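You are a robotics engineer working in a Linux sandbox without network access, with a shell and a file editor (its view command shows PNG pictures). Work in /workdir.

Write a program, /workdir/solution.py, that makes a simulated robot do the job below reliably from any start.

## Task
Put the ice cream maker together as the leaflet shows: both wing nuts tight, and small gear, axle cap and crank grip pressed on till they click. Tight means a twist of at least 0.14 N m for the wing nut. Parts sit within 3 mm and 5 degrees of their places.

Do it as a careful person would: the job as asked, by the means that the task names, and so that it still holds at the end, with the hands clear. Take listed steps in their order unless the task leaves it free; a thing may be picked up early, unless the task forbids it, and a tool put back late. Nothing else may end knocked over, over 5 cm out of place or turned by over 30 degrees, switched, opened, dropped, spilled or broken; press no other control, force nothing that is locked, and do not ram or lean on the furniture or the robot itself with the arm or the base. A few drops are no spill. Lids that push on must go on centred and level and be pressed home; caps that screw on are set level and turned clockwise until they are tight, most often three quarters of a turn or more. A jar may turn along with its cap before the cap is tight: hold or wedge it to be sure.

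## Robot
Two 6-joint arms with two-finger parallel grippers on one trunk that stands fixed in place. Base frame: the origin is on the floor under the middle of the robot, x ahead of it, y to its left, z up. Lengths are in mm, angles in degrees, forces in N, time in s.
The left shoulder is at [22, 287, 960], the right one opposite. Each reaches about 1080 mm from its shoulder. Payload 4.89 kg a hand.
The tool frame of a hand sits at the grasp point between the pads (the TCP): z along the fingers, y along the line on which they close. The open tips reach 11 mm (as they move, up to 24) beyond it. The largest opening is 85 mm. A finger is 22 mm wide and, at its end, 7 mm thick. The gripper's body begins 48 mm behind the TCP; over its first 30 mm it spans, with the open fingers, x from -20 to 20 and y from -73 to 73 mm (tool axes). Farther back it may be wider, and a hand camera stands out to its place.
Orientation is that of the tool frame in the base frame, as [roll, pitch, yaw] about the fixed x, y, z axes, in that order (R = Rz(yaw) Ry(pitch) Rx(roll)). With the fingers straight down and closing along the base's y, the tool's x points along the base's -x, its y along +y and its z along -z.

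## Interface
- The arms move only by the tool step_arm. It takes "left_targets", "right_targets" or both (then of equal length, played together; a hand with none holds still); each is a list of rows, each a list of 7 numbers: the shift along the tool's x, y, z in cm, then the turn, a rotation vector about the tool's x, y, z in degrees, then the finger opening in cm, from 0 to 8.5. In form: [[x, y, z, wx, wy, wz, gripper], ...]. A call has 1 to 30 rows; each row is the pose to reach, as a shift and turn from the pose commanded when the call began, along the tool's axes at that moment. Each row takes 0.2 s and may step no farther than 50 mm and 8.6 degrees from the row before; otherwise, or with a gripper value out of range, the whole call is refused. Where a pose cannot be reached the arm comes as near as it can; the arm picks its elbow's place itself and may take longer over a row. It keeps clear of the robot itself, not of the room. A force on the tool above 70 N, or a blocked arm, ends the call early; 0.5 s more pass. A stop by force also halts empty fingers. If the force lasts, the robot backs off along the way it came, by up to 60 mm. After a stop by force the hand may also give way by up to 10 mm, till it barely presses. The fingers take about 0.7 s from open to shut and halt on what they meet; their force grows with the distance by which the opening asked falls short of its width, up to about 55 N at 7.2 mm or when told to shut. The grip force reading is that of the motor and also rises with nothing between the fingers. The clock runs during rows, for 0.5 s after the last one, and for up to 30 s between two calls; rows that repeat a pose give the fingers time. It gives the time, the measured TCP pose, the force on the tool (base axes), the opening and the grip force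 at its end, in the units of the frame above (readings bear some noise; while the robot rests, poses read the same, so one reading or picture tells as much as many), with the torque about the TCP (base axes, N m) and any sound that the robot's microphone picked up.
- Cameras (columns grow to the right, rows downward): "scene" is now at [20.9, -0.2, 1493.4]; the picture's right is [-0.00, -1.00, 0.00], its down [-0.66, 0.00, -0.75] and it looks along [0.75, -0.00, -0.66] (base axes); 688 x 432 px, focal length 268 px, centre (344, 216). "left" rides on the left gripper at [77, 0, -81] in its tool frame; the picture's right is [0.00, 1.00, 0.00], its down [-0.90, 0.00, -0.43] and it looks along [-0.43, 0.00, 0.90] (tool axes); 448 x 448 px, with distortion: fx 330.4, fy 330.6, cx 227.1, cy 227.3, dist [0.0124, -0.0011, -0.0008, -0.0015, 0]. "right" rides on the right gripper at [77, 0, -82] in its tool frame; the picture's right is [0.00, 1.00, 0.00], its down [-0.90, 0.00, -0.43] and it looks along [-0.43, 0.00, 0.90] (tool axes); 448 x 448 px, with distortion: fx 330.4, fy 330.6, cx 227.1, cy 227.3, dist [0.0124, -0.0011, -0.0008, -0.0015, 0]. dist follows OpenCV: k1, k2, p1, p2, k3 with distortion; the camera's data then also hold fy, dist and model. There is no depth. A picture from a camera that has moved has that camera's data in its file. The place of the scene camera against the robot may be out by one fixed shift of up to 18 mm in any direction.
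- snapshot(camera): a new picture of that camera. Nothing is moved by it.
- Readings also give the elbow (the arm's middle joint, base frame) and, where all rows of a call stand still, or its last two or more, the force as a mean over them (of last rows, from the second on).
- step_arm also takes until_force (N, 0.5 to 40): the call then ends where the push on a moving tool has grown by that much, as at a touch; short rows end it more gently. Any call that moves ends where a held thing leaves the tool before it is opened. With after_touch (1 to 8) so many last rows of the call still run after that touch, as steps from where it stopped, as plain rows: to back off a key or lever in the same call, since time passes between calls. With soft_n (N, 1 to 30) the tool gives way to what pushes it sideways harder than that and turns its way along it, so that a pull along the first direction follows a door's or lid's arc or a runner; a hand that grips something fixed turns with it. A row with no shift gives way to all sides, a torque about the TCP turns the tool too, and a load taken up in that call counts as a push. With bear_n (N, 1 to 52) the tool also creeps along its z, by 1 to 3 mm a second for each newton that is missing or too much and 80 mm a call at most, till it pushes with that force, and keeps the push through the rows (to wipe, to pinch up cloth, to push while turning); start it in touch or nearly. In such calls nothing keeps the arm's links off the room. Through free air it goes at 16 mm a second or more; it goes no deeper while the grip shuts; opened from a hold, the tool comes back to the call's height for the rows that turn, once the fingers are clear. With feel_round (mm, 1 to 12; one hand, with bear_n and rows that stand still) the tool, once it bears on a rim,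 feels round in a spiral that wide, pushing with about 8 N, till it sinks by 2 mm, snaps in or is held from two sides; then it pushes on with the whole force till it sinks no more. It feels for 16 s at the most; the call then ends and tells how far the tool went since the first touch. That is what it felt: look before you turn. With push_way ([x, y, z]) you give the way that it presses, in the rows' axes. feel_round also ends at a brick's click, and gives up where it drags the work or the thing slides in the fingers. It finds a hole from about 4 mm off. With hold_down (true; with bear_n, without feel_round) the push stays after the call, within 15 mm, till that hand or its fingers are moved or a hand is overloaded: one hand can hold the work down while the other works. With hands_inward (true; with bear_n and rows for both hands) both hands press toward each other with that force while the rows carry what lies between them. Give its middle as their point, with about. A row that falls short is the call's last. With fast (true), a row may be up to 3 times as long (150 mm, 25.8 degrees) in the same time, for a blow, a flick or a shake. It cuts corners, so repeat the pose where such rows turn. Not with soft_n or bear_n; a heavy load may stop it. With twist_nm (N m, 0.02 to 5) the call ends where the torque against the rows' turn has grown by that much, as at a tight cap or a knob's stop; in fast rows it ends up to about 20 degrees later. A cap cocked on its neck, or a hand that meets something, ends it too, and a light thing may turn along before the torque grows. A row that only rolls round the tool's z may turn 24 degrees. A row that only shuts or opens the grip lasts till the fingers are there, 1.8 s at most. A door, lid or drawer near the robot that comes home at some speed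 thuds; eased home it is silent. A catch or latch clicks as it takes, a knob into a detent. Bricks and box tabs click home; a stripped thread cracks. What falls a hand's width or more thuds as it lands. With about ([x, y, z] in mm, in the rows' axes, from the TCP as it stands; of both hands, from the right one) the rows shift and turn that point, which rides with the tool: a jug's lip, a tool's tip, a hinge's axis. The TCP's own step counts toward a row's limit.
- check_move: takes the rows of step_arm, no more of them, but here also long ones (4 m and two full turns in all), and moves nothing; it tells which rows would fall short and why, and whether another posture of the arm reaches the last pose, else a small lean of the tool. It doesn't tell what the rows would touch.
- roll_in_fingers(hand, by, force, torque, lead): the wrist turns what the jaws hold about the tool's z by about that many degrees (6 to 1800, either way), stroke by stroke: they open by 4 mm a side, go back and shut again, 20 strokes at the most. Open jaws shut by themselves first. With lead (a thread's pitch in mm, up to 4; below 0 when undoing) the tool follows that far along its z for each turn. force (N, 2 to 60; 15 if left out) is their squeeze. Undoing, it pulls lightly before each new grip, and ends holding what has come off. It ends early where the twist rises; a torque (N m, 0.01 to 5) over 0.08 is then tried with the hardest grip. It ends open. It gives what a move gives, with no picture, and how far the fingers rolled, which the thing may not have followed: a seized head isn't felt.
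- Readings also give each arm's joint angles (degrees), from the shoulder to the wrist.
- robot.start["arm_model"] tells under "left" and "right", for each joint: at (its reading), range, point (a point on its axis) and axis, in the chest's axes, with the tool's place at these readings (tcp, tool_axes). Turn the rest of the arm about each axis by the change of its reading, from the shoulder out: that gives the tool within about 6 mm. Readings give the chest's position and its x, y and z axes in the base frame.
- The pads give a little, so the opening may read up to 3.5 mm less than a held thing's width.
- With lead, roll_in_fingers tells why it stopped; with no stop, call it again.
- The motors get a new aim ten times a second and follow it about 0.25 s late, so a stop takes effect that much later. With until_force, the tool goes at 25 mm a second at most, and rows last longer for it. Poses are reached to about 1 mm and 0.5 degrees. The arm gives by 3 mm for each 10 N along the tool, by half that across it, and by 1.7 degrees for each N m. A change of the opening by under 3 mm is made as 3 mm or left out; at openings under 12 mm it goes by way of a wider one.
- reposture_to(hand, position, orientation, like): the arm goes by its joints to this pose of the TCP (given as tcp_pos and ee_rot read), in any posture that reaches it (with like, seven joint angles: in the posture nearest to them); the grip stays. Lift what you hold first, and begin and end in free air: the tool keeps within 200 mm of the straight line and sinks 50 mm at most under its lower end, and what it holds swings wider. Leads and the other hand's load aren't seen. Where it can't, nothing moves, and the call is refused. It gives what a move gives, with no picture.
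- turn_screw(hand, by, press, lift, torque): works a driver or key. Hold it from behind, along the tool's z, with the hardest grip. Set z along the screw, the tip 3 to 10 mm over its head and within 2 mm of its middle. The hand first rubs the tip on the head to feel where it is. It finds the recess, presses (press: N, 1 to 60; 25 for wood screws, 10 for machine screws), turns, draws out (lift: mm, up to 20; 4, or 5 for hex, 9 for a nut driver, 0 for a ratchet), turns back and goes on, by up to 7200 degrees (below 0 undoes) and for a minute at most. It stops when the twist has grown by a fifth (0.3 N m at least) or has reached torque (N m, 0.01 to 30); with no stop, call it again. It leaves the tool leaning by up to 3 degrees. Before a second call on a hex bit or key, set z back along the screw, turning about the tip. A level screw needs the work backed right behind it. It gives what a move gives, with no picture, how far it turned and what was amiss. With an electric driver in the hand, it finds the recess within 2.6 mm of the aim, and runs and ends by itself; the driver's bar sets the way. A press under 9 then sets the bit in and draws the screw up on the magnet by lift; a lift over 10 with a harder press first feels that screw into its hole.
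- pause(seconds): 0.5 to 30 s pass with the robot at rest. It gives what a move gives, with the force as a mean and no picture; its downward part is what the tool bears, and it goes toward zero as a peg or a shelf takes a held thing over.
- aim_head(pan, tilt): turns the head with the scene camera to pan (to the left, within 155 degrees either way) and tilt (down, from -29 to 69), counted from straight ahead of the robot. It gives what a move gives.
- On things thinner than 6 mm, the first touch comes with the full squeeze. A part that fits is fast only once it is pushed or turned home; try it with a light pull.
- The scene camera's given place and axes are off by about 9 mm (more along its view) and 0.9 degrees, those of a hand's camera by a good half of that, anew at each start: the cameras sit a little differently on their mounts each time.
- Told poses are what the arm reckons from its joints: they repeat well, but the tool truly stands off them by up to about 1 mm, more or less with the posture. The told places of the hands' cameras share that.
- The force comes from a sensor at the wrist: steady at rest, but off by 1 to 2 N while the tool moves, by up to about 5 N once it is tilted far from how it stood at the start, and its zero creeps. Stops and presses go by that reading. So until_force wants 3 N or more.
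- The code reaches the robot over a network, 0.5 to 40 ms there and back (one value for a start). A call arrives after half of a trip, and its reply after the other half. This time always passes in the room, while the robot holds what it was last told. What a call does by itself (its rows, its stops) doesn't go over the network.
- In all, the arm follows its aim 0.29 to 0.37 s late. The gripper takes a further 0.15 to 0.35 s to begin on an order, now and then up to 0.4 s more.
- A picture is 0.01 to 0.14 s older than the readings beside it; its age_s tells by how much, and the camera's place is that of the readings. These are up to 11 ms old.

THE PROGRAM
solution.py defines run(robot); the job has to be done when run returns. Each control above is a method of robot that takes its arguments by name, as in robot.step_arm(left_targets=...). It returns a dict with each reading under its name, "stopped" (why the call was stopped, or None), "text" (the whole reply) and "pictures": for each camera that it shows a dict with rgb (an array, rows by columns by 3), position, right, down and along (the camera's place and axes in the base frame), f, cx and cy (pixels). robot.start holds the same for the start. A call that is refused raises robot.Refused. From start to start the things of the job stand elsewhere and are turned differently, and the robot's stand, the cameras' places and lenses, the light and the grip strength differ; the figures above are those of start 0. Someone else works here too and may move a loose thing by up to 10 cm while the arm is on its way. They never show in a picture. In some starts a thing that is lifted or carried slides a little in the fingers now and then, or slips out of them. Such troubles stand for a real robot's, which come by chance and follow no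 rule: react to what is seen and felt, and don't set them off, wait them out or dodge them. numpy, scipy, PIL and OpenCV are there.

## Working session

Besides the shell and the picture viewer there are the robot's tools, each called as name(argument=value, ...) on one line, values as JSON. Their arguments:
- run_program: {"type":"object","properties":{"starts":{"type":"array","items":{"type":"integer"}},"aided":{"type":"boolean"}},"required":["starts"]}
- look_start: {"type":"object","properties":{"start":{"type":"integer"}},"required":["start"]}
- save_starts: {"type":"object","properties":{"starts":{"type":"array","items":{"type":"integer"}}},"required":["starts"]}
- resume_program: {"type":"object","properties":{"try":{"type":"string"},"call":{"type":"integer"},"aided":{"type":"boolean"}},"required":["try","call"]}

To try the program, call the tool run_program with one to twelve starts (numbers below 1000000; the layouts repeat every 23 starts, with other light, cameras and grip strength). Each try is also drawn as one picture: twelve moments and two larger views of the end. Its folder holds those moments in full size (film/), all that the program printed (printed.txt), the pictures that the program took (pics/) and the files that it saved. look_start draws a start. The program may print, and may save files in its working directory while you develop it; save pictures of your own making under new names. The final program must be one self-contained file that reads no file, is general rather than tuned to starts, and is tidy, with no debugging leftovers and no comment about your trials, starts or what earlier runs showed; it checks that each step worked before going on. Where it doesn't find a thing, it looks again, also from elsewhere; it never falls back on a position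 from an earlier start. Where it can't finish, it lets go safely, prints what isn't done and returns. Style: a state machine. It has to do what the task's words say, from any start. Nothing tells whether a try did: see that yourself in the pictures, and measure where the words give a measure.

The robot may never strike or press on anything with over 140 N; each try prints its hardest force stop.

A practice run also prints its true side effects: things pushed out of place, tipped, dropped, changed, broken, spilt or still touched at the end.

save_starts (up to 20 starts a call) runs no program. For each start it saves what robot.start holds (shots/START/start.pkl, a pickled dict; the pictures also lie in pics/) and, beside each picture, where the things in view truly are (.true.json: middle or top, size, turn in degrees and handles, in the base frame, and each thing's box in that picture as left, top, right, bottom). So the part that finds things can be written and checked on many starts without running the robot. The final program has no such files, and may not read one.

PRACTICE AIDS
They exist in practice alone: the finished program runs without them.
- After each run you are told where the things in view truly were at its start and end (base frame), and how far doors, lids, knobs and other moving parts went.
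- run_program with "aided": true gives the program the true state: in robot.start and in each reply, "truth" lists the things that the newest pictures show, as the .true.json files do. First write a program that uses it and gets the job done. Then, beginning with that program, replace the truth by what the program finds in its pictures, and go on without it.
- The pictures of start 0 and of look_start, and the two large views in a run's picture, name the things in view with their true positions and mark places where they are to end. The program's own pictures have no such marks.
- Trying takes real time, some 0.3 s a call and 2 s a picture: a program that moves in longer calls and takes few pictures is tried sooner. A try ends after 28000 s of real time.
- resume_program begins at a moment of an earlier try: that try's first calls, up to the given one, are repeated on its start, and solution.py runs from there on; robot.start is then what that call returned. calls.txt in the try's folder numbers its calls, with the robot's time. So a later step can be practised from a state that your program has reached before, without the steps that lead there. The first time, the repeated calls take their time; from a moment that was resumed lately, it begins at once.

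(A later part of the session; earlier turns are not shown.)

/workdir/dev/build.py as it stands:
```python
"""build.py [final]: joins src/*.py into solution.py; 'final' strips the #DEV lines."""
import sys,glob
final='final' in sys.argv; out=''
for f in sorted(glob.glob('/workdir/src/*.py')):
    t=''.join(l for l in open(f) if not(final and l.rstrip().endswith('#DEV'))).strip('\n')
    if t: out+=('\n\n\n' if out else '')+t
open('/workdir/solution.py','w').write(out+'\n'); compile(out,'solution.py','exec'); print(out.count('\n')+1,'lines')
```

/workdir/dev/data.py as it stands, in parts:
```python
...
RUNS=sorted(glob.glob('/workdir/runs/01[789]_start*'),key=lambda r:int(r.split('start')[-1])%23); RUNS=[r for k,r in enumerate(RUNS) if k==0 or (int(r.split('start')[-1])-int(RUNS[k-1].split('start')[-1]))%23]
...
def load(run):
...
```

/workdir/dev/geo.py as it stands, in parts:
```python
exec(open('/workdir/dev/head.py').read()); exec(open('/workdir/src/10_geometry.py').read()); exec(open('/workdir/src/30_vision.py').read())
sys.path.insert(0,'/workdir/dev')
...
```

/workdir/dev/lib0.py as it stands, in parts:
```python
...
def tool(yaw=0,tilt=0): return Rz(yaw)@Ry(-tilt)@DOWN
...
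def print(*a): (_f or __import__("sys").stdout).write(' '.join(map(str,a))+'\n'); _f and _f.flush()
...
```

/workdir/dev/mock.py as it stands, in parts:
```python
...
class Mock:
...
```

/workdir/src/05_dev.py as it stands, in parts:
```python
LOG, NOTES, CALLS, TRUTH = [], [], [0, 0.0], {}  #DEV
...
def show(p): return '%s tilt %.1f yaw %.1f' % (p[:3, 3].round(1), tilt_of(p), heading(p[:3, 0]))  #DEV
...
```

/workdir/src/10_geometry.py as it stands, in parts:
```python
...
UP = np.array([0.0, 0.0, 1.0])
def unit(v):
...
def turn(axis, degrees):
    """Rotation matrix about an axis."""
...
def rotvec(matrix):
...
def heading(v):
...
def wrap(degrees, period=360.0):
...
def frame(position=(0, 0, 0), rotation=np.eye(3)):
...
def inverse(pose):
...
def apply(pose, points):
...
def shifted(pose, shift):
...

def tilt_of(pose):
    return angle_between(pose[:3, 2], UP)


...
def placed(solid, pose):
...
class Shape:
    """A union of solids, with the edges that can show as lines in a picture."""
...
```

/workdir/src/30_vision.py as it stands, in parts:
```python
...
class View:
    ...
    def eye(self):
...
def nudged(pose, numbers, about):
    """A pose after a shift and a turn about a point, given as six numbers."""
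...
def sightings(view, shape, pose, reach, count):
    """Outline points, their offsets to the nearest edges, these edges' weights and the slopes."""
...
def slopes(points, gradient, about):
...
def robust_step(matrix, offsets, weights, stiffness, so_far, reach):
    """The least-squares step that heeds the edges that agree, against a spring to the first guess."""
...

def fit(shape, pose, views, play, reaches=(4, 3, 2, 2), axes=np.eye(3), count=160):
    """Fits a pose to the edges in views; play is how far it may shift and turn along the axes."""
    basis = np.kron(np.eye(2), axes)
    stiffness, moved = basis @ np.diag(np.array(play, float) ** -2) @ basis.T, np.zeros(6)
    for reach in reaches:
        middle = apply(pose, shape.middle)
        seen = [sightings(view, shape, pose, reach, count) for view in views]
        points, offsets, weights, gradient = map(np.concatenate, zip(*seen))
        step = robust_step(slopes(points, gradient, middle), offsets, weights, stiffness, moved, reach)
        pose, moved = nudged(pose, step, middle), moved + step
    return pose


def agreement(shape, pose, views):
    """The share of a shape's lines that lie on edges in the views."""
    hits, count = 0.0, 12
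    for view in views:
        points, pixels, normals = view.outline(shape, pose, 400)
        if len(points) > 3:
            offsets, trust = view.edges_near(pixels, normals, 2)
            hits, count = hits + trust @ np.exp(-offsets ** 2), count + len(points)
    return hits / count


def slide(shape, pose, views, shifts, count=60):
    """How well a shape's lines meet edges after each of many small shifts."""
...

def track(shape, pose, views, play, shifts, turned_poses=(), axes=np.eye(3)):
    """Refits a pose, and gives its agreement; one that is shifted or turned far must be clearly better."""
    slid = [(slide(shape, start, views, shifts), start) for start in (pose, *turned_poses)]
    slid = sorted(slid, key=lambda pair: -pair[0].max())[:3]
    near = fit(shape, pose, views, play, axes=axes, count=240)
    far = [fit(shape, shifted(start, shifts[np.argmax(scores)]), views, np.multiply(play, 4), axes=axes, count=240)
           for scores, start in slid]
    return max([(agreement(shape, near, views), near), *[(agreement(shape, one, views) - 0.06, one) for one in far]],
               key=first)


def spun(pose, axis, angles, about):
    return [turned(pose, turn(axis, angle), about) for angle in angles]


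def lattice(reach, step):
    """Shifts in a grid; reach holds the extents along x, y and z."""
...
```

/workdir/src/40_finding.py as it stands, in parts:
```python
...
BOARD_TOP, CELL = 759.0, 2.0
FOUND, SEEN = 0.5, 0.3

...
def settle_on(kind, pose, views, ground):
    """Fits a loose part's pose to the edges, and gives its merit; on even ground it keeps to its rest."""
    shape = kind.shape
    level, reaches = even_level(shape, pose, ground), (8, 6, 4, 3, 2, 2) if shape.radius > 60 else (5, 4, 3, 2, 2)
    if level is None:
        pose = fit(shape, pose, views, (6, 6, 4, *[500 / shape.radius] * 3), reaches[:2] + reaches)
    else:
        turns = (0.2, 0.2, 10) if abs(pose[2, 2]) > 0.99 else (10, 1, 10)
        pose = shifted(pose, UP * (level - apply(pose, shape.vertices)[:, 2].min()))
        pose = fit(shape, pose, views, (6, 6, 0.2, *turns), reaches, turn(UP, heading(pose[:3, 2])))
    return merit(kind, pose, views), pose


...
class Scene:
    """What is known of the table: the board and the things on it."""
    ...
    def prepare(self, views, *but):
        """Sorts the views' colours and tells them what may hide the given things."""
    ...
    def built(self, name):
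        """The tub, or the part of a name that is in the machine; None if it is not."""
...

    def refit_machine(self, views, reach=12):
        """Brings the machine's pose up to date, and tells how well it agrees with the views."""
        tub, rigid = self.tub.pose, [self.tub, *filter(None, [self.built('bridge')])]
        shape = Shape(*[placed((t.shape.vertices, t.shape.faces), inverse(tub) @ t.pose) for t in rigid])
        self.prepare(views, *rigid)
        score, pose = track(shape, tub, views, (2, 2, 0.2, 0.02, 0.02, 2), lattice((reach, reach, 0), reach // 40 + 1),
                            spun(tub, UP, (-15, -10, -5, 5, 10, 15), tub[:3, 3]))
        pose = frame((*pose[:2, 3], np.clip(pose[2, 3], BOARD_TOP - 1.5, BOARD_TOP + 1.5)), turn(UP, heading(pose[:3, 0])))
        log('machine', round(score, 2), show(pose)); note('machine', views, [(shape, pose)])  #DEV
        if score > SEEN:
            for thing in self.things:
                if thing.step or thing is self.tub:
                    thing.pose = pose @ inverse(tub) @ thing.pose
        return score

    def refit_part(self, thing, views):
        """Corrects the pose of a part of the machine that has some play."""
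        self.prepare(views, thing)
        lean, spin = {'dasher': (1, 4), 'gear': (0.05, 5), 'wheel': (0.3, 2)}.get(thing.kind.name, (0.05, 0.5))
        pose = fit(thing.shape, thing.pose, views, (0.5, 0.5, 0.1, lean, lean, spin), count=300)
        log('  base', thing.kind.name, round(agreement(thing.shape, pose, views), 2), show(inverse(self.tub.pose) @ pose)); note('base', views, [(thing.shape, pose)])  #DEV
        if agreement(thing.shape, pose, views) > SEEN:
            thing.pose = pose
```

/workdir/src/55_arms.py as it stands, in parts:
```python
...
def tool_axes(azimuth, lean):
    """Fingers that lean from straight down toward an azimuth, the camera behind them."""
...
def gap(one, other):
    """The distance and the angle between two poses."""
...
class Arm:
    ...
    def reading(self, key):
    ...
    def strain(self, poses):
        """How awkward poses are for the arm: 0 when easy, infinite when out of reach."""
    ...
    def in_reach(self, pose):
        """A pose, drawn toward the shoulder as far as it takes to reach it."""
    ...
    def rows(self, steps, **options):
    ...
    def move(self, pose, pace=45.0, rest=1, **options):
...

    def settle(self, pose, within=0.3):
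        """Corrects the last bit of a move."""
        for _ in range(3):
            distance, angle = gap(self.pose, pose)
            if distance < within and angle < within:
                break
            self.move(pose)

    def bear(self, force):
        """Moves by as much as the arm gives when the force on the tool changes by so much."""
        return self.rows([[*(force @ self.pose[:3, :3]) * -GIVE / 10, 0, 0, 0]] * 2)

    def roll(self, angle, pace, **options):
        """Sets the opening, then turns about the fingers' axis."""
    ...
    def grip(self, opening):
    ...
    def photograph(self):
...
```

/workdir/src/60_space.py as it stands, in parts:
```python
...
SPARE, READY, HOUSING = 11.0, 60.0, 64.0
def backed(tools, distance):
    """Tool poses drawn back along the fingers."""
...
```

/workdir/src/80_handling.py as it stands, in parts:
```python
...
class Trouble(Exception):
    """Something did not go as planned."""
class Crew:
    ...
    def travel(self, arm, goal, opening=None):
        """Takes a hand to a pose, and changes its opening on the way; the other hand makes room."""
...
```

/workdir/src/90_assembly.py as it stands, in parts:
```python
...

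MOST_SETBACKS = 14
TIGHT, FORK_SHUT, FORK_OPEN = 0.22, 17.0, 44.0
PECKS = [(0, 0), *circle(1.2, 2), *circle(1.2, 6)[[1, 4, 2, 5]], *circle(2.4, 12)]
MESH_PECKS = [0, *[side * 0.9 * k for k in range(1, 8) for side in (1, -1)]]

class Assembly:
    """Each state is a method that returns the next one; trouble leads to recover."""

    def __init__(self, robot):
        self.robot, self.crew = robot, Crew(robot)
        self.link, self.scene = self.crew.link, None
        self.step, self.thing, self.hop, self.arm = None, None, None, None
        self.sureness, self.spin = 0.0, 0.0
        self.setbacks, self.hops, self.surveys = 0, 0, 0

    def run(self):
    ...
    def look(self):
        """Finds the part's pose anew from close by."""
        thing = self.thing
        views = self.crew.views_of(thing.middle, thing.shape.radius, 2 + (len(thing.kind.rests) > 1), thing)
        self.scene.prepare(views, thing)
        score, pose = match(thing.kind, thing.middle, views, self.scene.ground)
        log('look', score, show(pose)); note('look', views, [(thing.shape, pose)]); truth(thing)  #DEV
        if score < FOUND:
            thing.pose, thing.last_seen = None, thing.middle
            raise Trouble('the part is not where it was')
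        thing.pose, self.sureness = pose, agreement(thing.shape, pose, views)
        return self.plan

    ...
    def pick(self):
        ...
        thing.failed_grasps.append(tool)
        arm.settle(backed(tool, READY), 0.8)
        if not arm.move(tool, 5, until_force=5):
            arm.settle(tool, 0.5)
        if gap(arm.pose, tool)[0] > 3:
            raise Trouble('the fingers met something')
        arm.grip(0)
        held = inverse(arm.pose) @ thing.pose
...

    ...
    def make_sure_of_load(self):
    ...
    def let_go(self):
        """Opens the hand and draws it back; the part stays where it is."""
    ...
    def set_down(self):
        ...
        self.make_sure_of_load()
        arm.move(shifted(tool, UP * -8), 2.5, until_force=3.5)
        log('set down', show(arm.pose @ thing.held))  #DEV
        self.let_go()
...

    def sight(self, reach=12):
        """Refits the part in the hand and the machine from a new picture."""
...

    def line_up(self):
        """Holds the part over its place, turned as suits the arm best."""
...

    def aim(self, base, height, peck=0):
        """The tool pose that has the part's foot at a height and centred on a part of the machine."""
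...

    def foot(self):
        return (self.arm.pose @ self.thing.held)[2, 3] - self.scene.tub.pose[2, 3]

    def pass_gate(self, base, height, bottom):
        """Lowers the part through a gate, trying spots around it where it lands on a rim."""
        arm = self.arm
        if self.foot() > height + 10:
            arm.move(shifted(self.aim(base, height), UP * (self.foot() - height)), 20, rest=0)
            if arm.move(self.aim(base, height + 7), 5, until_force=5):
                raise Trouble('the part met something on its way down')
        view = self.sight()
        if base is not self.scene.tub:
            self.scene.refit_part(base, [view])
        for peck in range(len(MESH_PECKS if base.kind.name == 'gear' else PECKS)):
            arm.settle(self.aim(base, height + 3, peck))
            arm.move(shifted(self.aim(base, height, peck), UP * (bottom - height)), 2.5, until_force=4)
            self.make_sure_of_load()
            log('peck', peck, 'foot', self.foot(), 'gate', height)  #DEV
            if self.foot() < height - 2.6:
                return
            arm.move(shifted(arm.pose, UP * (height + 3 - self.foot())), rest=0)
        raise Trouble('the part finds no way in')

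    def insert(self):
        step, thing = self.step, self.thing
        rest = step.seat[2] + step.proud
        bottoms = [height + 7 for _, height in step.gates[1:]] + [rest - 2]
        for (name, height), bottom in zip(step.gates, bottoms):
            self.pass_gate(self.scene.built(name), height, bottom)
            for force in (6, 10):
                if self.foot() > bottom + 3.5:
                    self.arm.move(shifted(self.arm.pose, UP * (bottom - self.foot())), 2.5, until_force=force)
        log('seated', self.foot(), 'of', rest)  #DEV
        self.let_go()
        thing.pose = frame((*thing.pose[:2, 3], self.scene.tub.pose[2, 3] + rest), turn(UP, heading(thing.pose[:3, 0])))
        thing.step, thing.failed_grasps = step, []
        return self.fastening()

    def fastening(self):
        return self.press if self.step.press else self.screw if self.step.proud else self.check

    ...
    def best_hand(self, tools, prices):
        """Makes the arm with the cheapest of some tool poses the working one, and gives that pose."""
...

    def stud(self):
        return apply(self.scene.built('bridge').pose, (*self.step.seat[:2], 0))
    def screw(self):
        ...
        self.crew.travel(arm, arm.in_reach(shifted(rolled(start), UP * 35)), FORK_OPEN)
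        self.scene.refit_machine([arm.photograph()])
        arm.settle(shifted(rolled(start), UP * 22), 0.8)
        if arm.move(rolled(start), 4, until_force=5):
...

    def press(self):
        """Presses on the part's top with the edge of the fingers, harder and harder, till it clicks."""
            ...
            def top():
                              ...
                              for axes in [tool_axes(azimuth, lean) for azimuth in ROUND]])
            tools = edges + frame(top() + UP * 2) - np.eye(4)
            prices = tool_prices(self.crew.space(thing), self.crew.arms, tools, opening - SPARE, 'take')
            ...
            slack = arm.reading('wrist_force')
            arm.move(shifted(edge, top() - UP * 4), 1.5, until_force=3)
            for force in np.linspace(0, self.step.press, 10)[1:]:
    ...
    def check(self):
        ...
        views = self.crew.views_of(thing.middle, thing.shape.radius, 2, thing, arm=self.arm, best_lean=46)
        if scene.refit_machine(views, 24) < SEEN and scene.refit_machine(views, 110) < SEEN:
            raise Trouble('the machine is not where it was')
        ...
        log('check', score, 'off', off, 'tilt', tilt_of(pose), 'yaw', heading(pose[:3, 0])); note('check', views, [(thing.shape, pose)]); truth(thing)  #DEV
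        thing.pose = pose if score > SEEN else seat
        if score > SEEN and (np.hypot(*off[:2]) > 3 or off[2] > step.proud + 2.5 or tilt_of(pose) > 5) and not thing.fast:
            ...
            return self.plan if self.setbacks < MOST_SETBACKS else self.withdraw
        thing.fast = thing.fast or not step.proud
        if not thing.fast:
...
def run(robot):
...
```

```bash
cd /workdir && python3 - <<'E'
def sub(p,a,b,n=1):
    s=open(p).read(); assert s.count(a)>=1,(p,a); open(p,'w').write(s.replace(a,b) if n==0 else s.replace(a,b,n))
def cut(p,a,b,new):
    s=open(p).read(); i=s.index(a); j=s.index(b,i); open(p,'w').write(s[:i]+new+s[j:])
V='src/30_vision.py'
cut(V,'def fit(shape','def agreement','''def fit(shape, pose, views, play, reaches=(4, 3, 2, 2), count=160, axes=np.eye(3), pivot=None):
    """Fits a pose to the edges in views; play is how far a pivot may shift along axes and turn about them."""
    basis = np.kron(np.eye(2), axes)
    stiffness, moved = basis @ np.diag(np.array(play, float) ** -2) @ basis.T, np.zeros(6)
    for reach in reaches:
        about = apply(pose, shape.middle if pivot is None else pivot)
        seen = [sightings(view, shape, pose, reach, count) for view in views]
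        points, offsets, weights, gradient = map(np.concatenate, zip(*seen))
        step = robust_step(slopes(points, gradient, about), offsets, weights, stiffness, moved, reach)
        pose, moved = nudged(pose, step, about), moved + step
    return pose


''')
cut(V,'def track(shape','def spun','''def track(shape, pose, views, play, shifts, turned_poses=(), **how):
    """Refits a pose, and gives its agreement; one that is shifted or turned far must be clearly better."""
    slid = [(slide(shape, start, views, shifts), start) for start in (pose, *turned_poses)]
    slid = sorted(slid, key=lambda pair: -pair[0].max())[:3]
    near = fit(shape, pose, views, play, count=240, **how)
    far = [fit(shape, shifted(start, shifts[np.argmax(scores)]), views, np.multiply(play, 3), count=240, **how)
           for scores, start in slid]
    return max([(agreement(shape, near, views), near), *[(agreement(shape, one, views) - 0.06, one) for one in far]],
               key=first)


''')
F='src/40_finding.py'
sub(F,"reaches, turn(UP, heading(pose[:3, 2])))","reaches, axes=turn(UP, heading(pose[:3, 2])))")
cut(F,'    def refit_machine','    def refit_part','''    def refit_machine(self, views, reach=12):
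        """Brings the machine's pose up to date, and tells how well it agrees with the views."""
        old, rigid = self.tub.pose, [self.tub, *filter(None, [self.built('bridge')])]
        shape = Shape(*[placed((t.shape.vertices, t.shape.faces), inverse(old) @ t.pose) for t in rigid])
        self.prepare(views, *rigid)
        start = frame((*old[:2, 3], self.board[2, 3]), old[:3, :3])
        score, pose = track(shape, start, views, (2, 2, 0.25, 0.02, 0.02, 2), lattice((reach, reach, 0), reach // 40 + 1),
                            spun(start, UP, (-15, -10, -5, 5, 10, 15), start[:3, 3]))
        log('machine', round(score, 2), show(pose)); note('machine', views, [(shape, pose)])  #DEV
        if score > SEEN:
            self.tub.pose = upright(pose)
            for thing in self.things:
                if thing.step:
                    thing.pose = self.tub.pose @ inverse(old) @ thing.pose
        return score

    def refit_held(self, thing, view):
        """Refits a part in the hand. One picture hardly tells its distance, so a slip is taken to be upright."""
        self.prepare([view])
        old, jaws, pinch = view.tool @ thing.held, view.tool[:3, 1], apply(view.tool, (0, 0, 18))
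        across = unit(np.cross(jaws, apply(old, thing.shape.middle) - view.eye))
        away, pivot = np.cross(across, jaws), apply(inverse(old), pinch)
        score, pose = track(thing.shape, old, [view], (0.5, 0.3, 0.02, 0.4, 0.6, 0.6), np.outer(range(-9, 10), across),
                            spun(old, jaws, (-24, -16, -8, 8, 16, 24), pinch), axes=np.c_[across, jaws, away], pivot=pivot)
        slip, level = apply(pose, pivot) - pinch, away * (1, 1, 0)
        share = np.clip(abs(slip @ across) - 1, 0, 1)
        pose = shifted(pose, -share * away * (level @ slip) / (level @ level + 0.05))
        log('held', score, 'slip', slip @ np.c_[across, jaws, away], 'moved', apply(pose, pivot) - pinch, rotvec(pose[:3, :3] @ old[:3, :3].T) @ view.tool[:3, :3], show(pose)); note('held', [view], [(thing.shape, pose)]); truth(thing)  #DEV
        if score > GLIMPSED:
            thing.held = inverse(view.tool) @ pose
        view.hand.append((thing.shape, pose))
        return score

''')
sub(F,"FOUND, SEEN = 0.5, 0.3","FOUND, SEEN, GLIMPSED = 0.5, 0.28, 0.2")
sub('src/10_geometry.py','def tilt_of(pose):','''def upright(pose):
    return frame(pose[:3, 3], turn(UP, heading(pose[:3, 0])))


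def tilt_of(pose):''')
A='src/55_arms.py'
cut(A,'    def settle(self','    def bear(','''    def settle(self, pose, within=0.5):
        """Corrects the last bit of a move."""
        for _ in range(3):
            if max(gap(self.pose, pose)) < within:
                break
            self.move(pose)

    def creep(self, pose, pace, force):
        """Moves till the tool touches, and tells how far it stays short; an early touch is tried again."""
        for limit in (force, force + 3):
            if not self.move(pose, pace, until_force=limit) or gap(self.pose, pose)[0] < 4:
                break
        return gap(self.pose, pose)[0]

    def feel_down(self, width):
        """Bears on a rim and feels round for the hole."""
        way = [float(share) for share in -self.pose[2, :3]]
        return self.rows([np.zeros(6)] * 3, bear_n=7, feel_round=width, push_way=way)

''')
S='src/90_assembly.py'
sub(S,'''        if not arm.move(tool, 5, until_force=5):
            arm.settle(tool, 0.5)
        if gap(arm.pose, tool)[0] > 3:
            raise Trouble('the fingers met something')
''','''        if arm.creep(tool, 5, 4.5) > 3:
            raise Trouble('the fingers met something')
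        if not self.link.readings['stopped']:
            arm.settle(tool, 0.7)
''')
sub(S,"arm.settle(backed(tool, READY), 0.8)","arm.settle(backed(tool, READY), 1.2)")
sub(S,"arm.move(shifted(tool, UP * -8), 2.5, until_force=3.5)","arm.creep(shifted(tool, UP * -3), 2.5, 4)")
cut(S,'    def sight(self','    def line_up','''    def find_machine(self, views):
        if self.scene.refit_machine(views) < SEEN and self.scene.refit_machine(views, 110) < SEEN:
            raise Trouble('the machine is not where it was')

    def sight(self):
        """Refits the part in the hand and the machine from a new picture."""
        self.make_sure_of_load()
        view = self.arm.photograph()
        if self.scene.refit_held(self.thing, view) < GLIMPSED:
            raise Trouble('the part sits badly in the hand')
        self.find_machine([view])
        return view

''')
cut(S,'    def aim(self','    def fastening','''    def foot(self):
        """Where the foot of the part in the hand is, in the tub's frame."""
        return (inverse(self.scene.tub.pose) @ self.arm.pose @ self.thing.held)[:3, 3]

    def aim(self, base, height, attempt=0):
        """The tool pose that has the part's foot at a height, centred on a part of the machine."""
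        tub, spin = self.scene.tub.pose, self.spin
        if self.step.name == 'wheel':
            spin -= wrap(heading(self.scene.built('gear').pose[:3, 0]) - heading(tub[:3, 0]), 36) * 10 / 28
        if base.kind.name == 'gear':
            spot, spin = self.foot(), spin + MESH_TRIES[attempt]
        else:
            spot = np.array((*self.step.seat[:2], height)) - (base.step.seat if base.step else 0)
            spot, spin = apply(inverse(tub) @ base.pose, spot), spin + TWIST_TRIES[attempt]
        return tub @ frame((*spot[:2], height), turn(UP, spin)) @ inverse(self.thing.held)

    def at_height(self, height):
        return shifted(self.arm.pose, UP * (height - self.foot()[2]))

    def pass_gate(self, base, height, bottom):
        """Lowers the part through a gate; where it lands on a rim, it feels for the way in."""
        arm, through, meshing = self.arm, height - min(4.5, 0.6 * (height - bottom)), base.kind.name == 'gear'
        if self.foot()[2] > height + 12:
            arm.move(self.aim(base, self.foot()[2]), 20, rest=0)
            if arm.creep(self.aim(base, height + 7), 5, 5) > 4:
                raise Trouble('the part met something on its way down')
        for attempt in range(len(MESH_TRIES if meshing else TWIST_TRIES)):
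            if self.foot()[2] < through:
                break
            if self.foot()[2] < height + 2:
                arm.move(self.at_height(height + 4))
            if not (meshing and attempt):
                view = self.sight()
                if base is not self.scene.tub:
                    self.scene.refit_part(base, [view])
            over = self.aim(base, height + 3, attempt)
            arm.settle(over, 0.5)
            arm.move(shifted(over, UP * (bottom - height - 5)), 2.5, until_force=4)
            log('peck', attempt, 'foot', self.foot(), 'gate', height)  #DEV
            if self.foot()[2] > through and not meshing:
                arm.feel_down(3 + attempt)
                log('felt', self.foot(), self.link.readings['text'].splitlines()[-1][-70:])  #DEV
            self.make_sure_of_load()
        if self.foot()[2] > through:
            raise Trouble('the part finds no way in')

    def insert(self):
        step, thing = self.step, self.thing
        rest = step.seat[2] + step.proud
        for (name, height), bottom in zip(step.gates, [height + 7 for _, height in step.gates[1:]] + [rest]):
            self.pass_gate(self.scene.built(name), height, bottom)
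            if self.foot()[2] > bottom + 2:
                self.arm.creep(self.at_height(bottom - 1), 2.5, 6)
        log('seated', self.foot(), 'of', rest)  #DEV
        self.let_go()
        thing.pose = upright(frame((*thing.pose[:2, 3], self.scene.tub.pose[2, 3] + rest), thing.pose[:3, :3]))
        thing.step, thing.failed_grasps = step, []
        return self.fastening()

''')
cut(S,'PECKS = [(0, 0)','\n\nclass Assembly','''TWIST_TRIES = [0, 0.7, -0.7]
MESH_TRIES = [0, *[side * 0.9 * k for k in range(1, 8) for side in (1, -1)]]
''')
cut(S,'    def stud(self)','    def press(self)','''    def is_there(self):
        """Whether a new picture shows the part in the machine; both their poses are brought up to date."""
        view = self.arm.photograph()
        self.find_machine([view])
        return self.scene.refit_part(self.thing, [view]) > GLIMPSED

    def fork_point(self):
        return apply(self.scene.built('bridge').pose, (*self.step.seat[:2], 24))

    def screw(self):
        """Turns the nut down with the fingers as a loose fork about its wings, half a turn at a time."""
        arms, nut = self.crew.arms, self.thing
        forks = np.array([backed(frame(rotation=tool_axes(heading(self.fork_point() - arm.base), lean)), 16)
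                          for arm in arms for lean in range(9)])
        tools = frame(self.fork_point()) @ forks
        fork = self.best_hand(forks, np.array([arm.strain(tools) + 30 * (1 + tools[:, 2, 2]) + (arm is not self.arm) / 3
                                               for arm in arms]))
        arm, start = self.arm, (heading(nut.pose[:3, 0] @ fork[:3, :3]) + 125) % 180 - 125

        def over_wings(height):
            return arm.in_reach(frame(self.fork_point() + UP * height) @ fork @ frame(rotation=turn(UP, start)))

        def rolled():
            return heading(arm.pose[:3, 0] @ fork[:3, :3])

        self.crew.travel(arm, over_wings(35), FORK_OPEN)
        if not self.is_there():
            return self.check
        arm.settle(over_wings(22), 1)
        if arm.creep(over_wings(0), 4, 5) > 3:
            raise Trouble('the fingers met something')
        arm.settle(over_wings(0), 0.7)
        loose_strokes, twist = 2 * (nut.pose[2, 3] - self.scene.tub.pose[2, 3] - self.step.seat[2]) - 3, 0
        for stroke in range(17):
            slack, arm.opening = arm.reading('ft_torque')[2], FORK_SHUT
            while rolled() < 90 and not twist:
                if not arm.roll(95 - rolled(), 23.9 if stroke < loose_strokes else 9.5, twist_nm=0.1):
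                    break
                twist = self.tighten(slack)
            log('stroke', stroke, 'angle', rolled(), 'twist', twist)  #DEV
            arm.opening = FORK_OPEN
            if twist:
                break
            arm.roll(-190, 23.9)
        arm.grip(FORK_OPEN)
        arm.move(arm.in_reach(shifted(arm.pose, UP * 35)), 15)
        nut.fast = twist > TIGHT_ENOUGH
        return self.check

    def tighten(self, slack):
        """Turns on in small steps and gives the greatest twist, or 0 if the nut still runs freely."""
        twists = []
        for step in range(13):
            self.arm.roll(3.5, 4)
            twist = self.arm.reading('ft_torque')[2] - slack
            twists += [twist] * bool(twist > 0.085)
            if twist > TIGHT or len(twists) > 4 or step > 5 and not twists:
                break
        return max(twists) if len(twists) > 2 or twist > TIGHT else 0

''')
sub(S,"TIGHT, FORK_SHUT, FORK_OPEN = 0.22, 17.0, 44.0","TIGHT, TIGHT_ENOUGH, FORK_SHUT, FORK_OPEN = 0.22, 0.18, 17.0, 44.0")
sub(S,"            self.scene.refit_machine([arm.photograph()])\n            arm.settle(shifted(edge, top() + UP * 8), 0.4)","            if not self.is_there():\n                return self.check\n            arm.settle(shifted(edge, top() + UP * 8), 0.6)")
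sub(S,"arm.move(shifted(edge, top() - UP * 4), 1.5, until_force=3)","arm.move(shifted(edge, top() - UP * 4), 1.5, until_force=3.5)")
sub(S,"tools = edges + frame(top() + UP * 2) - np.eye(4)","tools = frame(top() + UP * 2) @ edges")
cut(S,"        if scene.refit_machine(views, 24)","        scene.prepare(views, thing)\n        seat","        self.find_machine(views)\n")
cut(S,"        thing.pose = pose if score > SEEN else seat","        thing.fast = thing.fast or","""        if score < GLIMPSED and not thing.fast:
            thing.pose, thing.step, thing.last_seen = None, None, seat[:3, 3]
            raise Trouble('the part is not in the machine')
        thing.pose = pose if score > SEEN else seat
        if (np.hypot(*off[:2]) > 3 or off[2] > step.proud + 2.5 or tilt_of(pose) > 5) and score > SEEN and not thing.fast:
            thing.step, self.sureness = None, score
            self.setbacks += 1
            log('!! TROUBLE out of place')  #DEV
            return self.plan if self.setbacks < MOST_SETBACKS else self.withdraw
""")
sub(S,"MOST_SETBACKS = 14\n","MOST_SETBACKS = 14\nMOST_SETBACKS = 4  #DEV\n")
cut(F,"    def refit_part","XXXX" if False else "        self.prepare(views, thing)",'''    def refit_part(self, thing, views):
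        """Corrects the pose of a part of the machine that has some play, and gives its agreement."""
''')
s=open(F).read(); i=s.index("        log('  base'")
s=s[:i]+'''        score = agreement(thing.shape, pose, views)
        log('  base', thing.kind.name, score, show(inverse(self.tub.pose) @ pose)); note('base', views, [(thing.shape, pose)])  #DEV
        if score > SEEN:
            thing.pose = pose
        return score
'''
s=s.replace("""        lean, spin = {'dasher': (1, 4), 'gear': (0.05, 5), 'wheel': (0.3, 2)}.get(thing.kind.name, (0.05, 0.5))
        pose = fit(thing.shape, thing.pose, views, (0.5, 0.5, 0.1, lean, lean, spin), count=300)""","""        lean, spin = PLAY.get(thing.kind.name, (0.05, 0.5))
        pose = fit(thing.shape, thing.pose, views, (0.5, 0.5, 0.1, lean, lean, spin), count=300)""")
s=s.replace("FOUND, SEEN, GLIMPSED = 0.5, 0.28, 0.2\n","FOUND, SEEN, GLIMPSED = 0.5, 0.28, 0.2\nPLAY = {'dasher': (1, 4), 'nut': (1, 10), 'gear': (0.05, 5), 'wheel': (0.3, 2), 'grip': (1, 1)}  # lean, spin\n")
open(F,'w').write(s)
E
cat > dev/dry.py <<'E'
"""dry.py layout...: runs the state machine with blind stubs for vision and a trivial contact model."""
exec(open('/workdir/dev/ns.py').read()); exec(open('/workdir/dev/data.py').read())
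from mock import Mock
def log(*a): LOG.append(' '.join(str(x) for x in a))
def note(*a): pass
def truth(t): pass
def track(shape,pose,*a,**k): return .7,pose
def fit(shape,pose,*a,**k): return pose
def agreement(*a): return .6
def sort_colours(*a): return {1:1}
def match(kind,spot,*a): return .9,JOB.thing.pose
class M(Mock):
    def step_arm(s,**kw):
        h='left' if 'left_targets' in kw else 'right'; rows=kw[h+'_targets']; s.st['text']=''; s.st['stopped']=None
        for k in ('left','right'): s.st[k+'_ft_torque']=[0,0,0]
        if 'twist_nm' in kw:
            s.k=getattr(s,'k',0)+1
            if s.k%13==0: kw[h+'_targets']=rows[:4]; s.st['stopped']='twist'
        if len(rows)==2 and abs(rows[-1][5]-3.5)<1e-6: s.st[h+'_ft_torque']=[0,0,.3]
        if sys._getframe(3).f_code.co_name=='bear': s.st['text']='heard: snap'
        r=Mock.step_arm(s,**kw)
        if rows[-1][6]==0 and JOB.thing.step is None: r[h+'_width']=s.st[h+'_width']=JOB.hop.width
        return r
for i in map(int,sys.argv[1:]):
    LOG.clear(); m=M(i); JOB=Assembly(m); board,poses=pickle.load(open(RUNS[i]+'/scene.pkl','rb'))
    def find_table():
        JOB.scene=JOB.crew.scene=Scene(board)
        for t,p in zip(JOB.scene.things,poses): t.pose=p
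        JOB.scene.tub.pose=frame(poses[0][:3,3],turn(UP,wrap(heading(poses[0][:3,0]),180)))
        return JOB.choose
    JOB.find_table=find_table; t0=time.time()
    try: JOB.run()
    finally: open('/tmp/dry%d.txt'%i,'w').write('\n'.join(LOG))
    print(i,'time',m.st['time'],'calls',m.n,'cpu',round(time.time()-t0),'hops',JOB.hops,[l for l in LOG if l.startswith('!!')],flush=True)
E
python3 dev/build.py && python3 dev/dry.py 4
```

```text
1862 linesTraceback (most recent call last):
  File "/workdir/dev/dry.py", line 32, in <module>
    try: JOB.run()
         ~~~~~~~^^
  File "/workdir/src/90_assembly.py", line 25, in run
    state = state()
  File "/workdir/src/90_assembly.py", line 324, in screw
    if not arm.roll(95 - rolled(), 23.9 if stroke < loose_strokes else 9.5, twist_nm=0.1):
           ~~~~~~~~^^^^^^^^^^^^^^^^^^^^^^^^^^^^^^^^^^^^^^^^^^^^^^^^^^^^^^^^^^^^^^^^^^^^^^
  File "/workdir/src/55_arms.py", line 170, in roll
    return self.rows([[0, 0, 0, 0, 0, roll] for roll in angles], **options)
           ~~~~~~~~~^^^^^^^^^^^^^^^^^^^^^^^^^^^^^^^^^^^^^^^^^^^^^^^^^^^^^^^
  File "/workdir/src/55_arms.py", line 124, in rows
    return self.link.step(**{f'{self.name}_targets': targets}, **options)
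           ~~~~~~~~~~~~~~^^^^^^^^^^^^^^^^^^^^^^^^^^^^^^^^^^^^^^^^^^^^^^^^
  File "/workdir/src/55_arms.py", line 31, in step
    self.readings = self.robot.step_arm(**arguments)
                    ~~~~~~~~~~~~~~~~~~~^^^^^^^^^^^^^
  File "/workdir/dev/dry.py", line 17, in step_arm
    s.k=getattr(s,'k',0)+1
        ~~~~~~~~~~~~~~~~^~
TypeError: unsupported operand type(s) for +: 'function' and 'int'
```

```bash
cd /workdir && sed -i "s/s.k=getattr(s,'k',0)+1/s.k=s.__dict__.get('k',0)+1/" dev/dry.py && (python3 dev/dry.py 4 0 2 3 5 6 7 8 9 10 11 > /tmp/d1.txt 2>&1 & python3 dev/dry.py 1 12 13 14 15 16 17 18 19 20 21 22 > /tmp/d2.txt 2>&1; wait; cat /tmp/d1.txt /tmp/d2.txt | cut -c1-250)
```

```text
Still running in the background as job /tmp/bash_jobs.1000/b703adc2479b (pid 5715).
```

```bash
cat /tmp/d1.txt /tmp/d2.txt | cut -c1-250
```

```text
4 time 677.6 calls 427 cpu 40 hops 13 []
0 time 736.8 calls 457 cpu 69 hops 14 []
2 time 749.8 calls 461 cpu 77 hops 14 []
3 time 745.7 calls 460 cpu 61 hops 14 []
5 time 714.0 calls 447 cpu 49 hops 14 []
6 time 746.4 calls 457 cpu 46 hops 14 []
7 time 712.9 calls 444 cpu 45 hops 14 []
8 time 798.0 calls 481 cpu 77 hops 15 []
9 time 704.4 calls 447 cpu 49 hops 14 []
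10 time 722.5 calls 452 cpu 65 hops 14 []
1 time 725.2 calls 451 cpu 52 hops 14 []
12 time 764.5 calls 472 cpu 59 hops 15 []
13 time 708.0 calls 449 cpu 48 hops 14 []
14 time 695.2 calls 447 cpu 55 hops 14 []
15 time 801.9 calls 495 cpu 60 hops 16 []
16 time 722.4 calls 449 cpu 50 hops 14 []
17 time 769.9 calls 474 cpu 55 hops 15 []
18 time 720.5 calls 450 cpu 46 hops 14 []
19 time 718.4 calls 449 cpu 52 hops 14 []
20 time 723.2 calls 451 cpu 52 hops 14 []
```

```bash
cd /workdir && pkill -f dry.py; python3 dev/build.py
```

```text
1862 lines
```

run_program(starts=[96,97,101,94,102,113], aided=true)

```text
start 96: the program ran to its end; ended at 1095 s after 537 calls; force stops 0; side effects: none; picture: runs/021_start96/film.png
truly, at the start (base frame, mm): cream can middle [837.0, 172.0, 798.0], turned 26.0 degrees; dasher middle [725.0, 170.0, 820.0], turned -90.0 degrees; can cover middle [870.0, 290.0, 770.0], turned -90.0 degrees; gear bridge middle [861.0, -230.0, 786.0], turned -90.0 degrees; flanged bush middle [791.0, 411.0, 767.0], turned 78.0 degrees; wheel spacer middle [882.0, 378.0, 763.0], turned 116.0 degrees; crank wheel middle [715.0, -180.0, 774.0], turned -90.0 degrees; wing nut middle [728.0, 88.0, 766.0], turned -145.0 degrees; wing nut middle [644.0, 173.0, 768.0], turned -49.0 degrees; small gear middle [833.0, -382.0, 764.0], turned -162.0 degrees; axle cap middle [680.0, -285.0, 767.0], turned -90.0 degrees; crank grip middle [700.0, -329.0, 770.0], turned 176.0 degrees; ice cream maker tub middle [840.0, 0.0, 824.0], turned -90.0 degrees; ice cream maker work board middle [790.0, 0.0, 774.0], turned -90.0 degrees
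truly, at the end (base frame, mm): cream can middle [854.0, 10.0, 810.0], turned 67.0 degrees; dasher middle [855.0, 10.0, 835.0], turned 67.0 degrees; can cover middle [855.0, 10.0, 854.0], turned -14.0 degrees; gear bridge middle [875.0, 2.0, 886.0], turned -110.0 degrees; flanged bush middle [855.0, 10.0, 876.0], turned 153.0 degrees; wheel spacer middle [908.0, -11.0, 880.0], turned -164.0 degrees; crank wheel middle [907.0, -10.0, 900.0], turned -112.0 degrees; wing nut middle [879.0, 78.0, 885.0], turned 33.0 degrees; wing nut middle [829.0, -60.0, 885.0], turned -168.0 degrees; small gear middle [855.0, 10.0, 890.0], turned 69.0 degrees; axle cap middle [905.0, 8.0, 903.0], turned -77.0 degrees; crank grip middle [700.0, -324.0, 770.0], turned 98.0 degrees
truly, parts that move: salad spinner crank turns from 0 (shut) to 360 (open) degrees: 0 at the start, 0 to 0 on the way, 0 at the end; kitchen scale tare button slides from 0 (shut) to 2 (open) mm: -0 at the start, -0 to -0 on the way, -0 at the end
Not done: axle cap, crank grip
setbacks 4 cpu 142 ["Trouble('the part is not in the hand')", "Trouble('the part is caught')", "Trouble('the way was blocked: stopped in row 7 (right hand)", "Trouble('the part is not in the machine')"]

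start 97: the program ran to its end; ended at 295 s after 166 calls; force stops 0; side effects: none; picture: runs/021_start97/film.png
truly, at the start (base frame, mm): cream can middle [832.0, 148.0, 798.0], turned -19.0 degrees; dasher middle [725.0, 120.0, 820.0], turned -90.0 degrees; can cover middle [877.0, 336.0, 770.0], turned -125.0 degrees; gear bridge middle [864.0, -255.0, 787.0], turned 94.0 degrees; flanged bush middle [752.0, 207.0, 767.0], turned -7.0 degrees; wheel spacer middle [783.0, 328.0, 763.0], turned -114.0 degrees; crank wheel middle [715.0, -230.0, 774.0], turned -90.0 degrees; wing nut middle [734.0, 32.0, 766.0], turned -137.0 degrees; wing nut middle [628.0, 213.0, 761.0], turned 8.0 degrees; small gear middle [873.0, -385.0, 764.0], turned -138.0 degrees; axle cap middle [665.0, -328.0, 767.0], turned -73.0 degrees; crank grip middle [690.0, -407.0, 770.0], turned 89.0 degrees; ice cream maker work board middle [790.0, -50.0, 774.0], turned -90.0 degrees; ice cream maker tub middle [840.0, -50.0, 824.0], turned -90.0 degrees
truly, at the end (base frame, mm): cream can middle [840.0, -51.0, 810.0], turned 42.0 degrees; dasher middle [712.0, 63.0, 787.0], turned 93.0 degrees; can cover middle [877.0, 336.0, 770.0], turned -125.0 degrees; gear bridge middle [864.0, -255.0, 787.0], turned 94.0 degrees; flanged bush middle [752.0, 207.0, 767.0], turned -7.0 degrees; wheel spacer middle [783.0, 328.0, 763.0], turned -114.0 degrees; crank wheel middle [715.0, -230.0, 774.0], turned -90.0 degrees; wing nut middle [735.0, 29.0, 766.0], turned -136.0 degrees; wing nut middle [628.0, 213.0, 761.0], turned 8.0 degrees; small gear middle [873.0, -385.0, 764.0], turned -138.0 degrees; axle cap middle [665.0, -328.0, 767.0], turned -73.0 degrees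; crank grip middle [690.0, -407.0, 770.0], turned 89.0 degrees
truly, parts that move: kitchen scale tare button slides from 0 (shut) to 2 (open) mm: -0 at the start, -0 to -0 on the way, -0 at the end
Not done: dasher, can cover, gear bridge, left wing nut, right wing nut, flanged bush, wheel spacer, small gear, crank wheel, axle cap, crank grip
setbacks 4 cpu 91 ["Trouble('the part met something on its way down')", "Trouble('the part is not where it was')", "Trouble('something is missing')", "Trouble('something is missing')"]

start 101: the program ran to its end; ended at 222 s after 116 calls; force stops 0; side effects: none; picture: runs/021_start101/film.png
truly, at the start (base frame, mm): cream can middle [812.0, 108.0, 798.0], turned -102.0 degrees; dasher middle [725.0, 120.0, 820.0], turned -90.0 degrees; can cover middle [891.0, 293.0, 770.0], turned 45.0 degrees; gear bridge middle [880.0, -255.0, 787.0], turned -145.0 degrees; flanged bush middle [770.0, 268.0, 767.0], turned 149.0 degrees; wheel spacer middle [721.0, 397.0, 754.0], turned 13.0 degrees; crank wheel middle [686.0, -204.0, 774.0], turned -99.0 degrees; wing nut middle [920.0, 158.0, 766.0], turned -173.0 degrees; wing nut middle [673.0, 335.0, 766.0], turned -63.0 degrees; small gear middle [777.0, -402.0, 764.0], turned 116.0 degrees; axle cap middle [680.0, -335.0, 767.0], turned -90.0 degrees; crank grip middle [728.0, -324.0, 770.0], turned 30.0 degrees; ice cream maker work board middle [790.0, -50.0, 774.0], turned -90.0 degrees; ice cream maker tub middle [840.0, -50.0, 824.0], turned -90.0 degrees
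truly, at the end (base frame, mm): cream can middle [840.0, -51.0, 810.0], turned -38.0 degrees; dasher middle [720.0, 60.0, 764.0], turned 24.0 degrees; can cover middle [891.0, 293.0, 770.0], turned 46.0 degrees; gear bridge middle [880.0, -255.0, 787.0], turned -145.0 degrees; flanged bush middle [770.0, 268.0, 767.0], turned 150.0 degrees; wheel spacer middle [721.0, 397.0, 754.0], turned 13.0 degrees; crank wheel middle [686.0, -204.0, 774.0], turned -99.0 degrees; wing nut middle [922.0, 158.0, 766.0], turned -173.0 degrees; wing nut middle [674.0, 333.0, 766.0], turned -63.0 degrees; small gear middle [777.0, -402.0, 764.0], turned 116.0 degrees; axle cap middle [680.0, -335.0, 767.0], turned -90.0 degrees; crank grip middle [731.0, -328.0, 770.0], turned -47.0 degrees
Not done: dasher, can cover, gear bridge, left wing nut, right wing nut, flanged bush, wheel spacer, small gear, crank wheel, axle cap, crank grip
setbacks 4 cpu 75 ["Trouble('the part is not in the hand')", "Trouble('the part met something on its way down')", "Trouble('the way was blocked: None')", "Trouble('the part is not where it was')"]

start 94: the program ran to its end; ended at 446 s after 226 calls; force stops 0; side effects: none; picture: runs/021_start94/film.png
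truly, at the start (base frame, mm): cream can middle [920.0, 70.0, 798.0], turned -90.0 degrees; dasher middle [775.0, 70.0, 820.0], turned -90.0 degrees; can cover middle [920.0, 190.0, 770.0], turned -90.0 degrees; gear bridge middle [931.0, -355.0, 786.0], turned 103.0 degrees; flanged bush middle [897.0, 278.0, 767.0], turned -171.0 degrees; wheel spacer middle [800.0, 315.0, 763.0], turned 24.0 degrees; crank wheel middle [765.0, -280.0, 774.0], turned -90.0 degrees; wing nut middle [730.0, 109.0, 766.0], turned -151.0 degrees; wing nut middle [664.0, 291.0, 756.0], turned 34.0 degrees; small gear middle [812.0, -361.0, 764.0], turned -62.0 degrees; axle cap middle [730.0, -385.0, 767.0], turned -90.0 degrees; crank grip middle [760.0, -455.0, 777.0], turned -90.0 degrees
truly, at the end (base frame, mm): cream can middle [890.0, -100.0, 810.0], turned 143.0 degrees; can cover middle [890.0, -100.0, 854.0], turned -105.0 degrees; gear bridge middle [989.0, 66.0, 778.0], turned -158.0 degrees; flanged bush middle [897.0, 278.0, 767.0], turned -171.0 degrees; wheel spacer middle [800.0, 315.0, 763.0], turned 24.0 degrees; crank wheel middle [765.0, -280.0, 774.0], turned -90.0 degrees; small gear middle [812.0, -361.0, 764.0], turned -62.0 degrees; axle cap middle [730.0, -385.0, 767.0], turned -90.0 degrees; crank grip middle [760.0, -455.0, 777.0], turned -90.0 degrees
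Not done: gear bridge, left wing nut, right wing nut, flanged bush, wheel spacer, small gear, crank wheel, axle cap, crank grip
setbacks 4 cpu 102 ["Trouble('the part sits badly in the hand')", "Trouble('the part sits badly in the hand')", "Trouble('the way was blocked: stopped in row 7 (right hand)", "Trouble('the way was blocked: stopped in row 5 (left hand):"]

start 102: the program ran to its end; ended at 326 s after 178 calls; force stops 0; side effects: none; picture: runs/021_start102/film.png
truly, at the start (base frame, mm): cream can middle [932.0, 305.0, 798.0], turned -83.0 degrees; dasher middle [725.0, 270.0, 820.0], turned -90.0 degrees; can cover middle [852.0, 484.0, 770.0], turned -10.0 degrees; gear bridge middle [887.0, -142.0, 786.0], turned -25.0 degrees; flanged bush middle [867.0, 394.0, 767.0], turned -61.0 degrees; wheel spacer middle [756.0, 476.0, 763.0], turned -176.0 degrees; crank wheel middle [694.0, -38.0, 774.0], turned -105.0 degrees; wing nut middle [950.0, 393.0, 757.0], turned -17.0 degrees; wing nut middle [651.0, 443.0, 766.0], turned 83.0 degrees; small gear middle [840.0, -271.0, 764.0], turned -18.0 degrees; axle cap middle [666.0, -124.0, 767.0], turned -35.0 degrees; crank grip middle [709.0, -221.0, 770.0], turned -94.0 degrees; ice cream maker tub middle [840.0, 100.0, 824.0], turned -90.0 degrees; ice cream maker work board middle [790.0, 100.0, 774.0], turned -90.0 degrees
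truly, at the end (base frame, mm): cream can middle [840.0, 100.0, 810.0], turned -89.0 degrees; dasher middle [730.0, 263.0, 784.0], turned -102.0 degrees; can cover middle [852.0, 484.0, 770.0], turned -10.0 degrees; gear bridge middle [887.0, -142.0, 786.0], turned -25.0 degrees; flanged bush middle [867.0, 394.0, 767.0], turned -61.0 degrees; wheel spacer middle [756.0, 476.0, 763.0], turned -176.0 degrees; crank wheel middle [694.0, -38.0, 774.0], turned -105.0 degrees; wing nut middle [950.0, 393.0, 757.0], turned -17.0 degrees; wing nut middle [651.0, 445.0, 766.0], turned 84.0 degrees; small gear middle [840.0, -271.0, 764.0], turned -18.0 degrees; axle cap middle [666.0, -124.0, 767.0], turned -35.0 degrees; crank grip middle [714.0, -222.0, 770.0], turned -16.0 degrees
truly, parts that move: kitchen scale tare button slides from 0 (shut) to 2 (open) mm: -0 at the start, -0 to -0 on the way, -0 at the end
Not done: dasher, can cover, gear bridge, left wing nut, right wing nut, flanged bush, wheel spacer, small gear, crank wheel, axle cap, crank grip
setbacks 4 cpu 111 ["Trouble('the part met something on its way down')", "Trouble('the part is not where it was')", "Trouble('the part is not where it was')", "Trouble('something is missing')"]

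start 113: the program ran to its end; ended at 343 s after 180 calls; force stops 0; side effects: none; picture: runs/021_start113/film.png
truly, at the start (base frame, mm): cream can middle [886.0, 168.0, 798.0], turned 109.0 degrees; dasher middle [775.0, 170.0, 820.0], turned -90.0 degrees; can cover middle [890.0, 307.0, 770.0], turned 75.0 degrees; gear bridge middle [944.0, -264.0, 785.0], turned 112.0 degrees; flanged bush middle [785.0, 307.0, 767.0], turned -54.0 degrees; wheel spacer middle [828.0, 419.0, 763.0], turned -46.0 degrees; crank wheel middle [780.0, -153.0, 774.0], turned -5.0 degrees; wing nut middle [759.0, 236.0, 766.0], turned 28.0 degrees; wing nut middle [696.0, 316.0, 766.0], turned -179.0 degrees; small gear middle [854.0, -364.0, 764.0], turned -158.0 degrees; axle cap middle [719.0, -230.0, 767.0], turned -108.0 degrees; crank grip middle [916.0, -115.0, 770.0], turned -13.0 degrees; ice cream maker work board middle [840.0, 0.0, 774.0], turned -90.0 degrees; ice cream maker tub middle [890.0, 0.0, 824.0], turned -90.0 degrees
truly, at the end (base frame, mm): cream can middle [890.0, 0.0, 810.0], turned 160.0 degrees; dasher middle [876.0, 0.0, 833.0], turned -89.0 degrees; can cover middle [890.0, 307.0, 770.0], turned 75.0 degrees; gear bridge middle [944.0, -264.0, 785.0], turned 112.0 degrees; flanged bush middle [785.0, 307.0, 767.0], turned -54.0 degrees; wheel spacer middle [828.0, 419.0, 763.0], turned -46.0 degrees; crank wheel middle [780.0, -153.0, 774.0], turned -5.0 degrees; wing nut middle [761.0, 237.0, 766.0], turned 28.0 degrees; wing nut middle [698.0, 316.0, 766.0], turned -179.0 degrees; small gear middle [854.0, -364.0, 764.0], turned -158.0 degrees; axle cap middle [719.0, -230.0, 767.0], turned -108.0 degrees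; crank grip middle [918.0, -110.0, 770.0], turned 66.0 degrees
truly, parts that move: kitchen scale tare button slides from 0 (shut) to 2 (open) mm: -0 at the start, -0 to -0 on the way, -0 at the end
Not done: dasher, can cover, gear bridge, left wing nut, right wing nut, flanged bush, wheel spacer, small gear, crank wheel, axle cap, crank grip
setbacks 4 cpu 102 ["Trouble('the part met something on its way down')", "Trouble('the part is not where it was')", "Trouble('the part is not in the machine')", "Trouble('something is missing')"]
```

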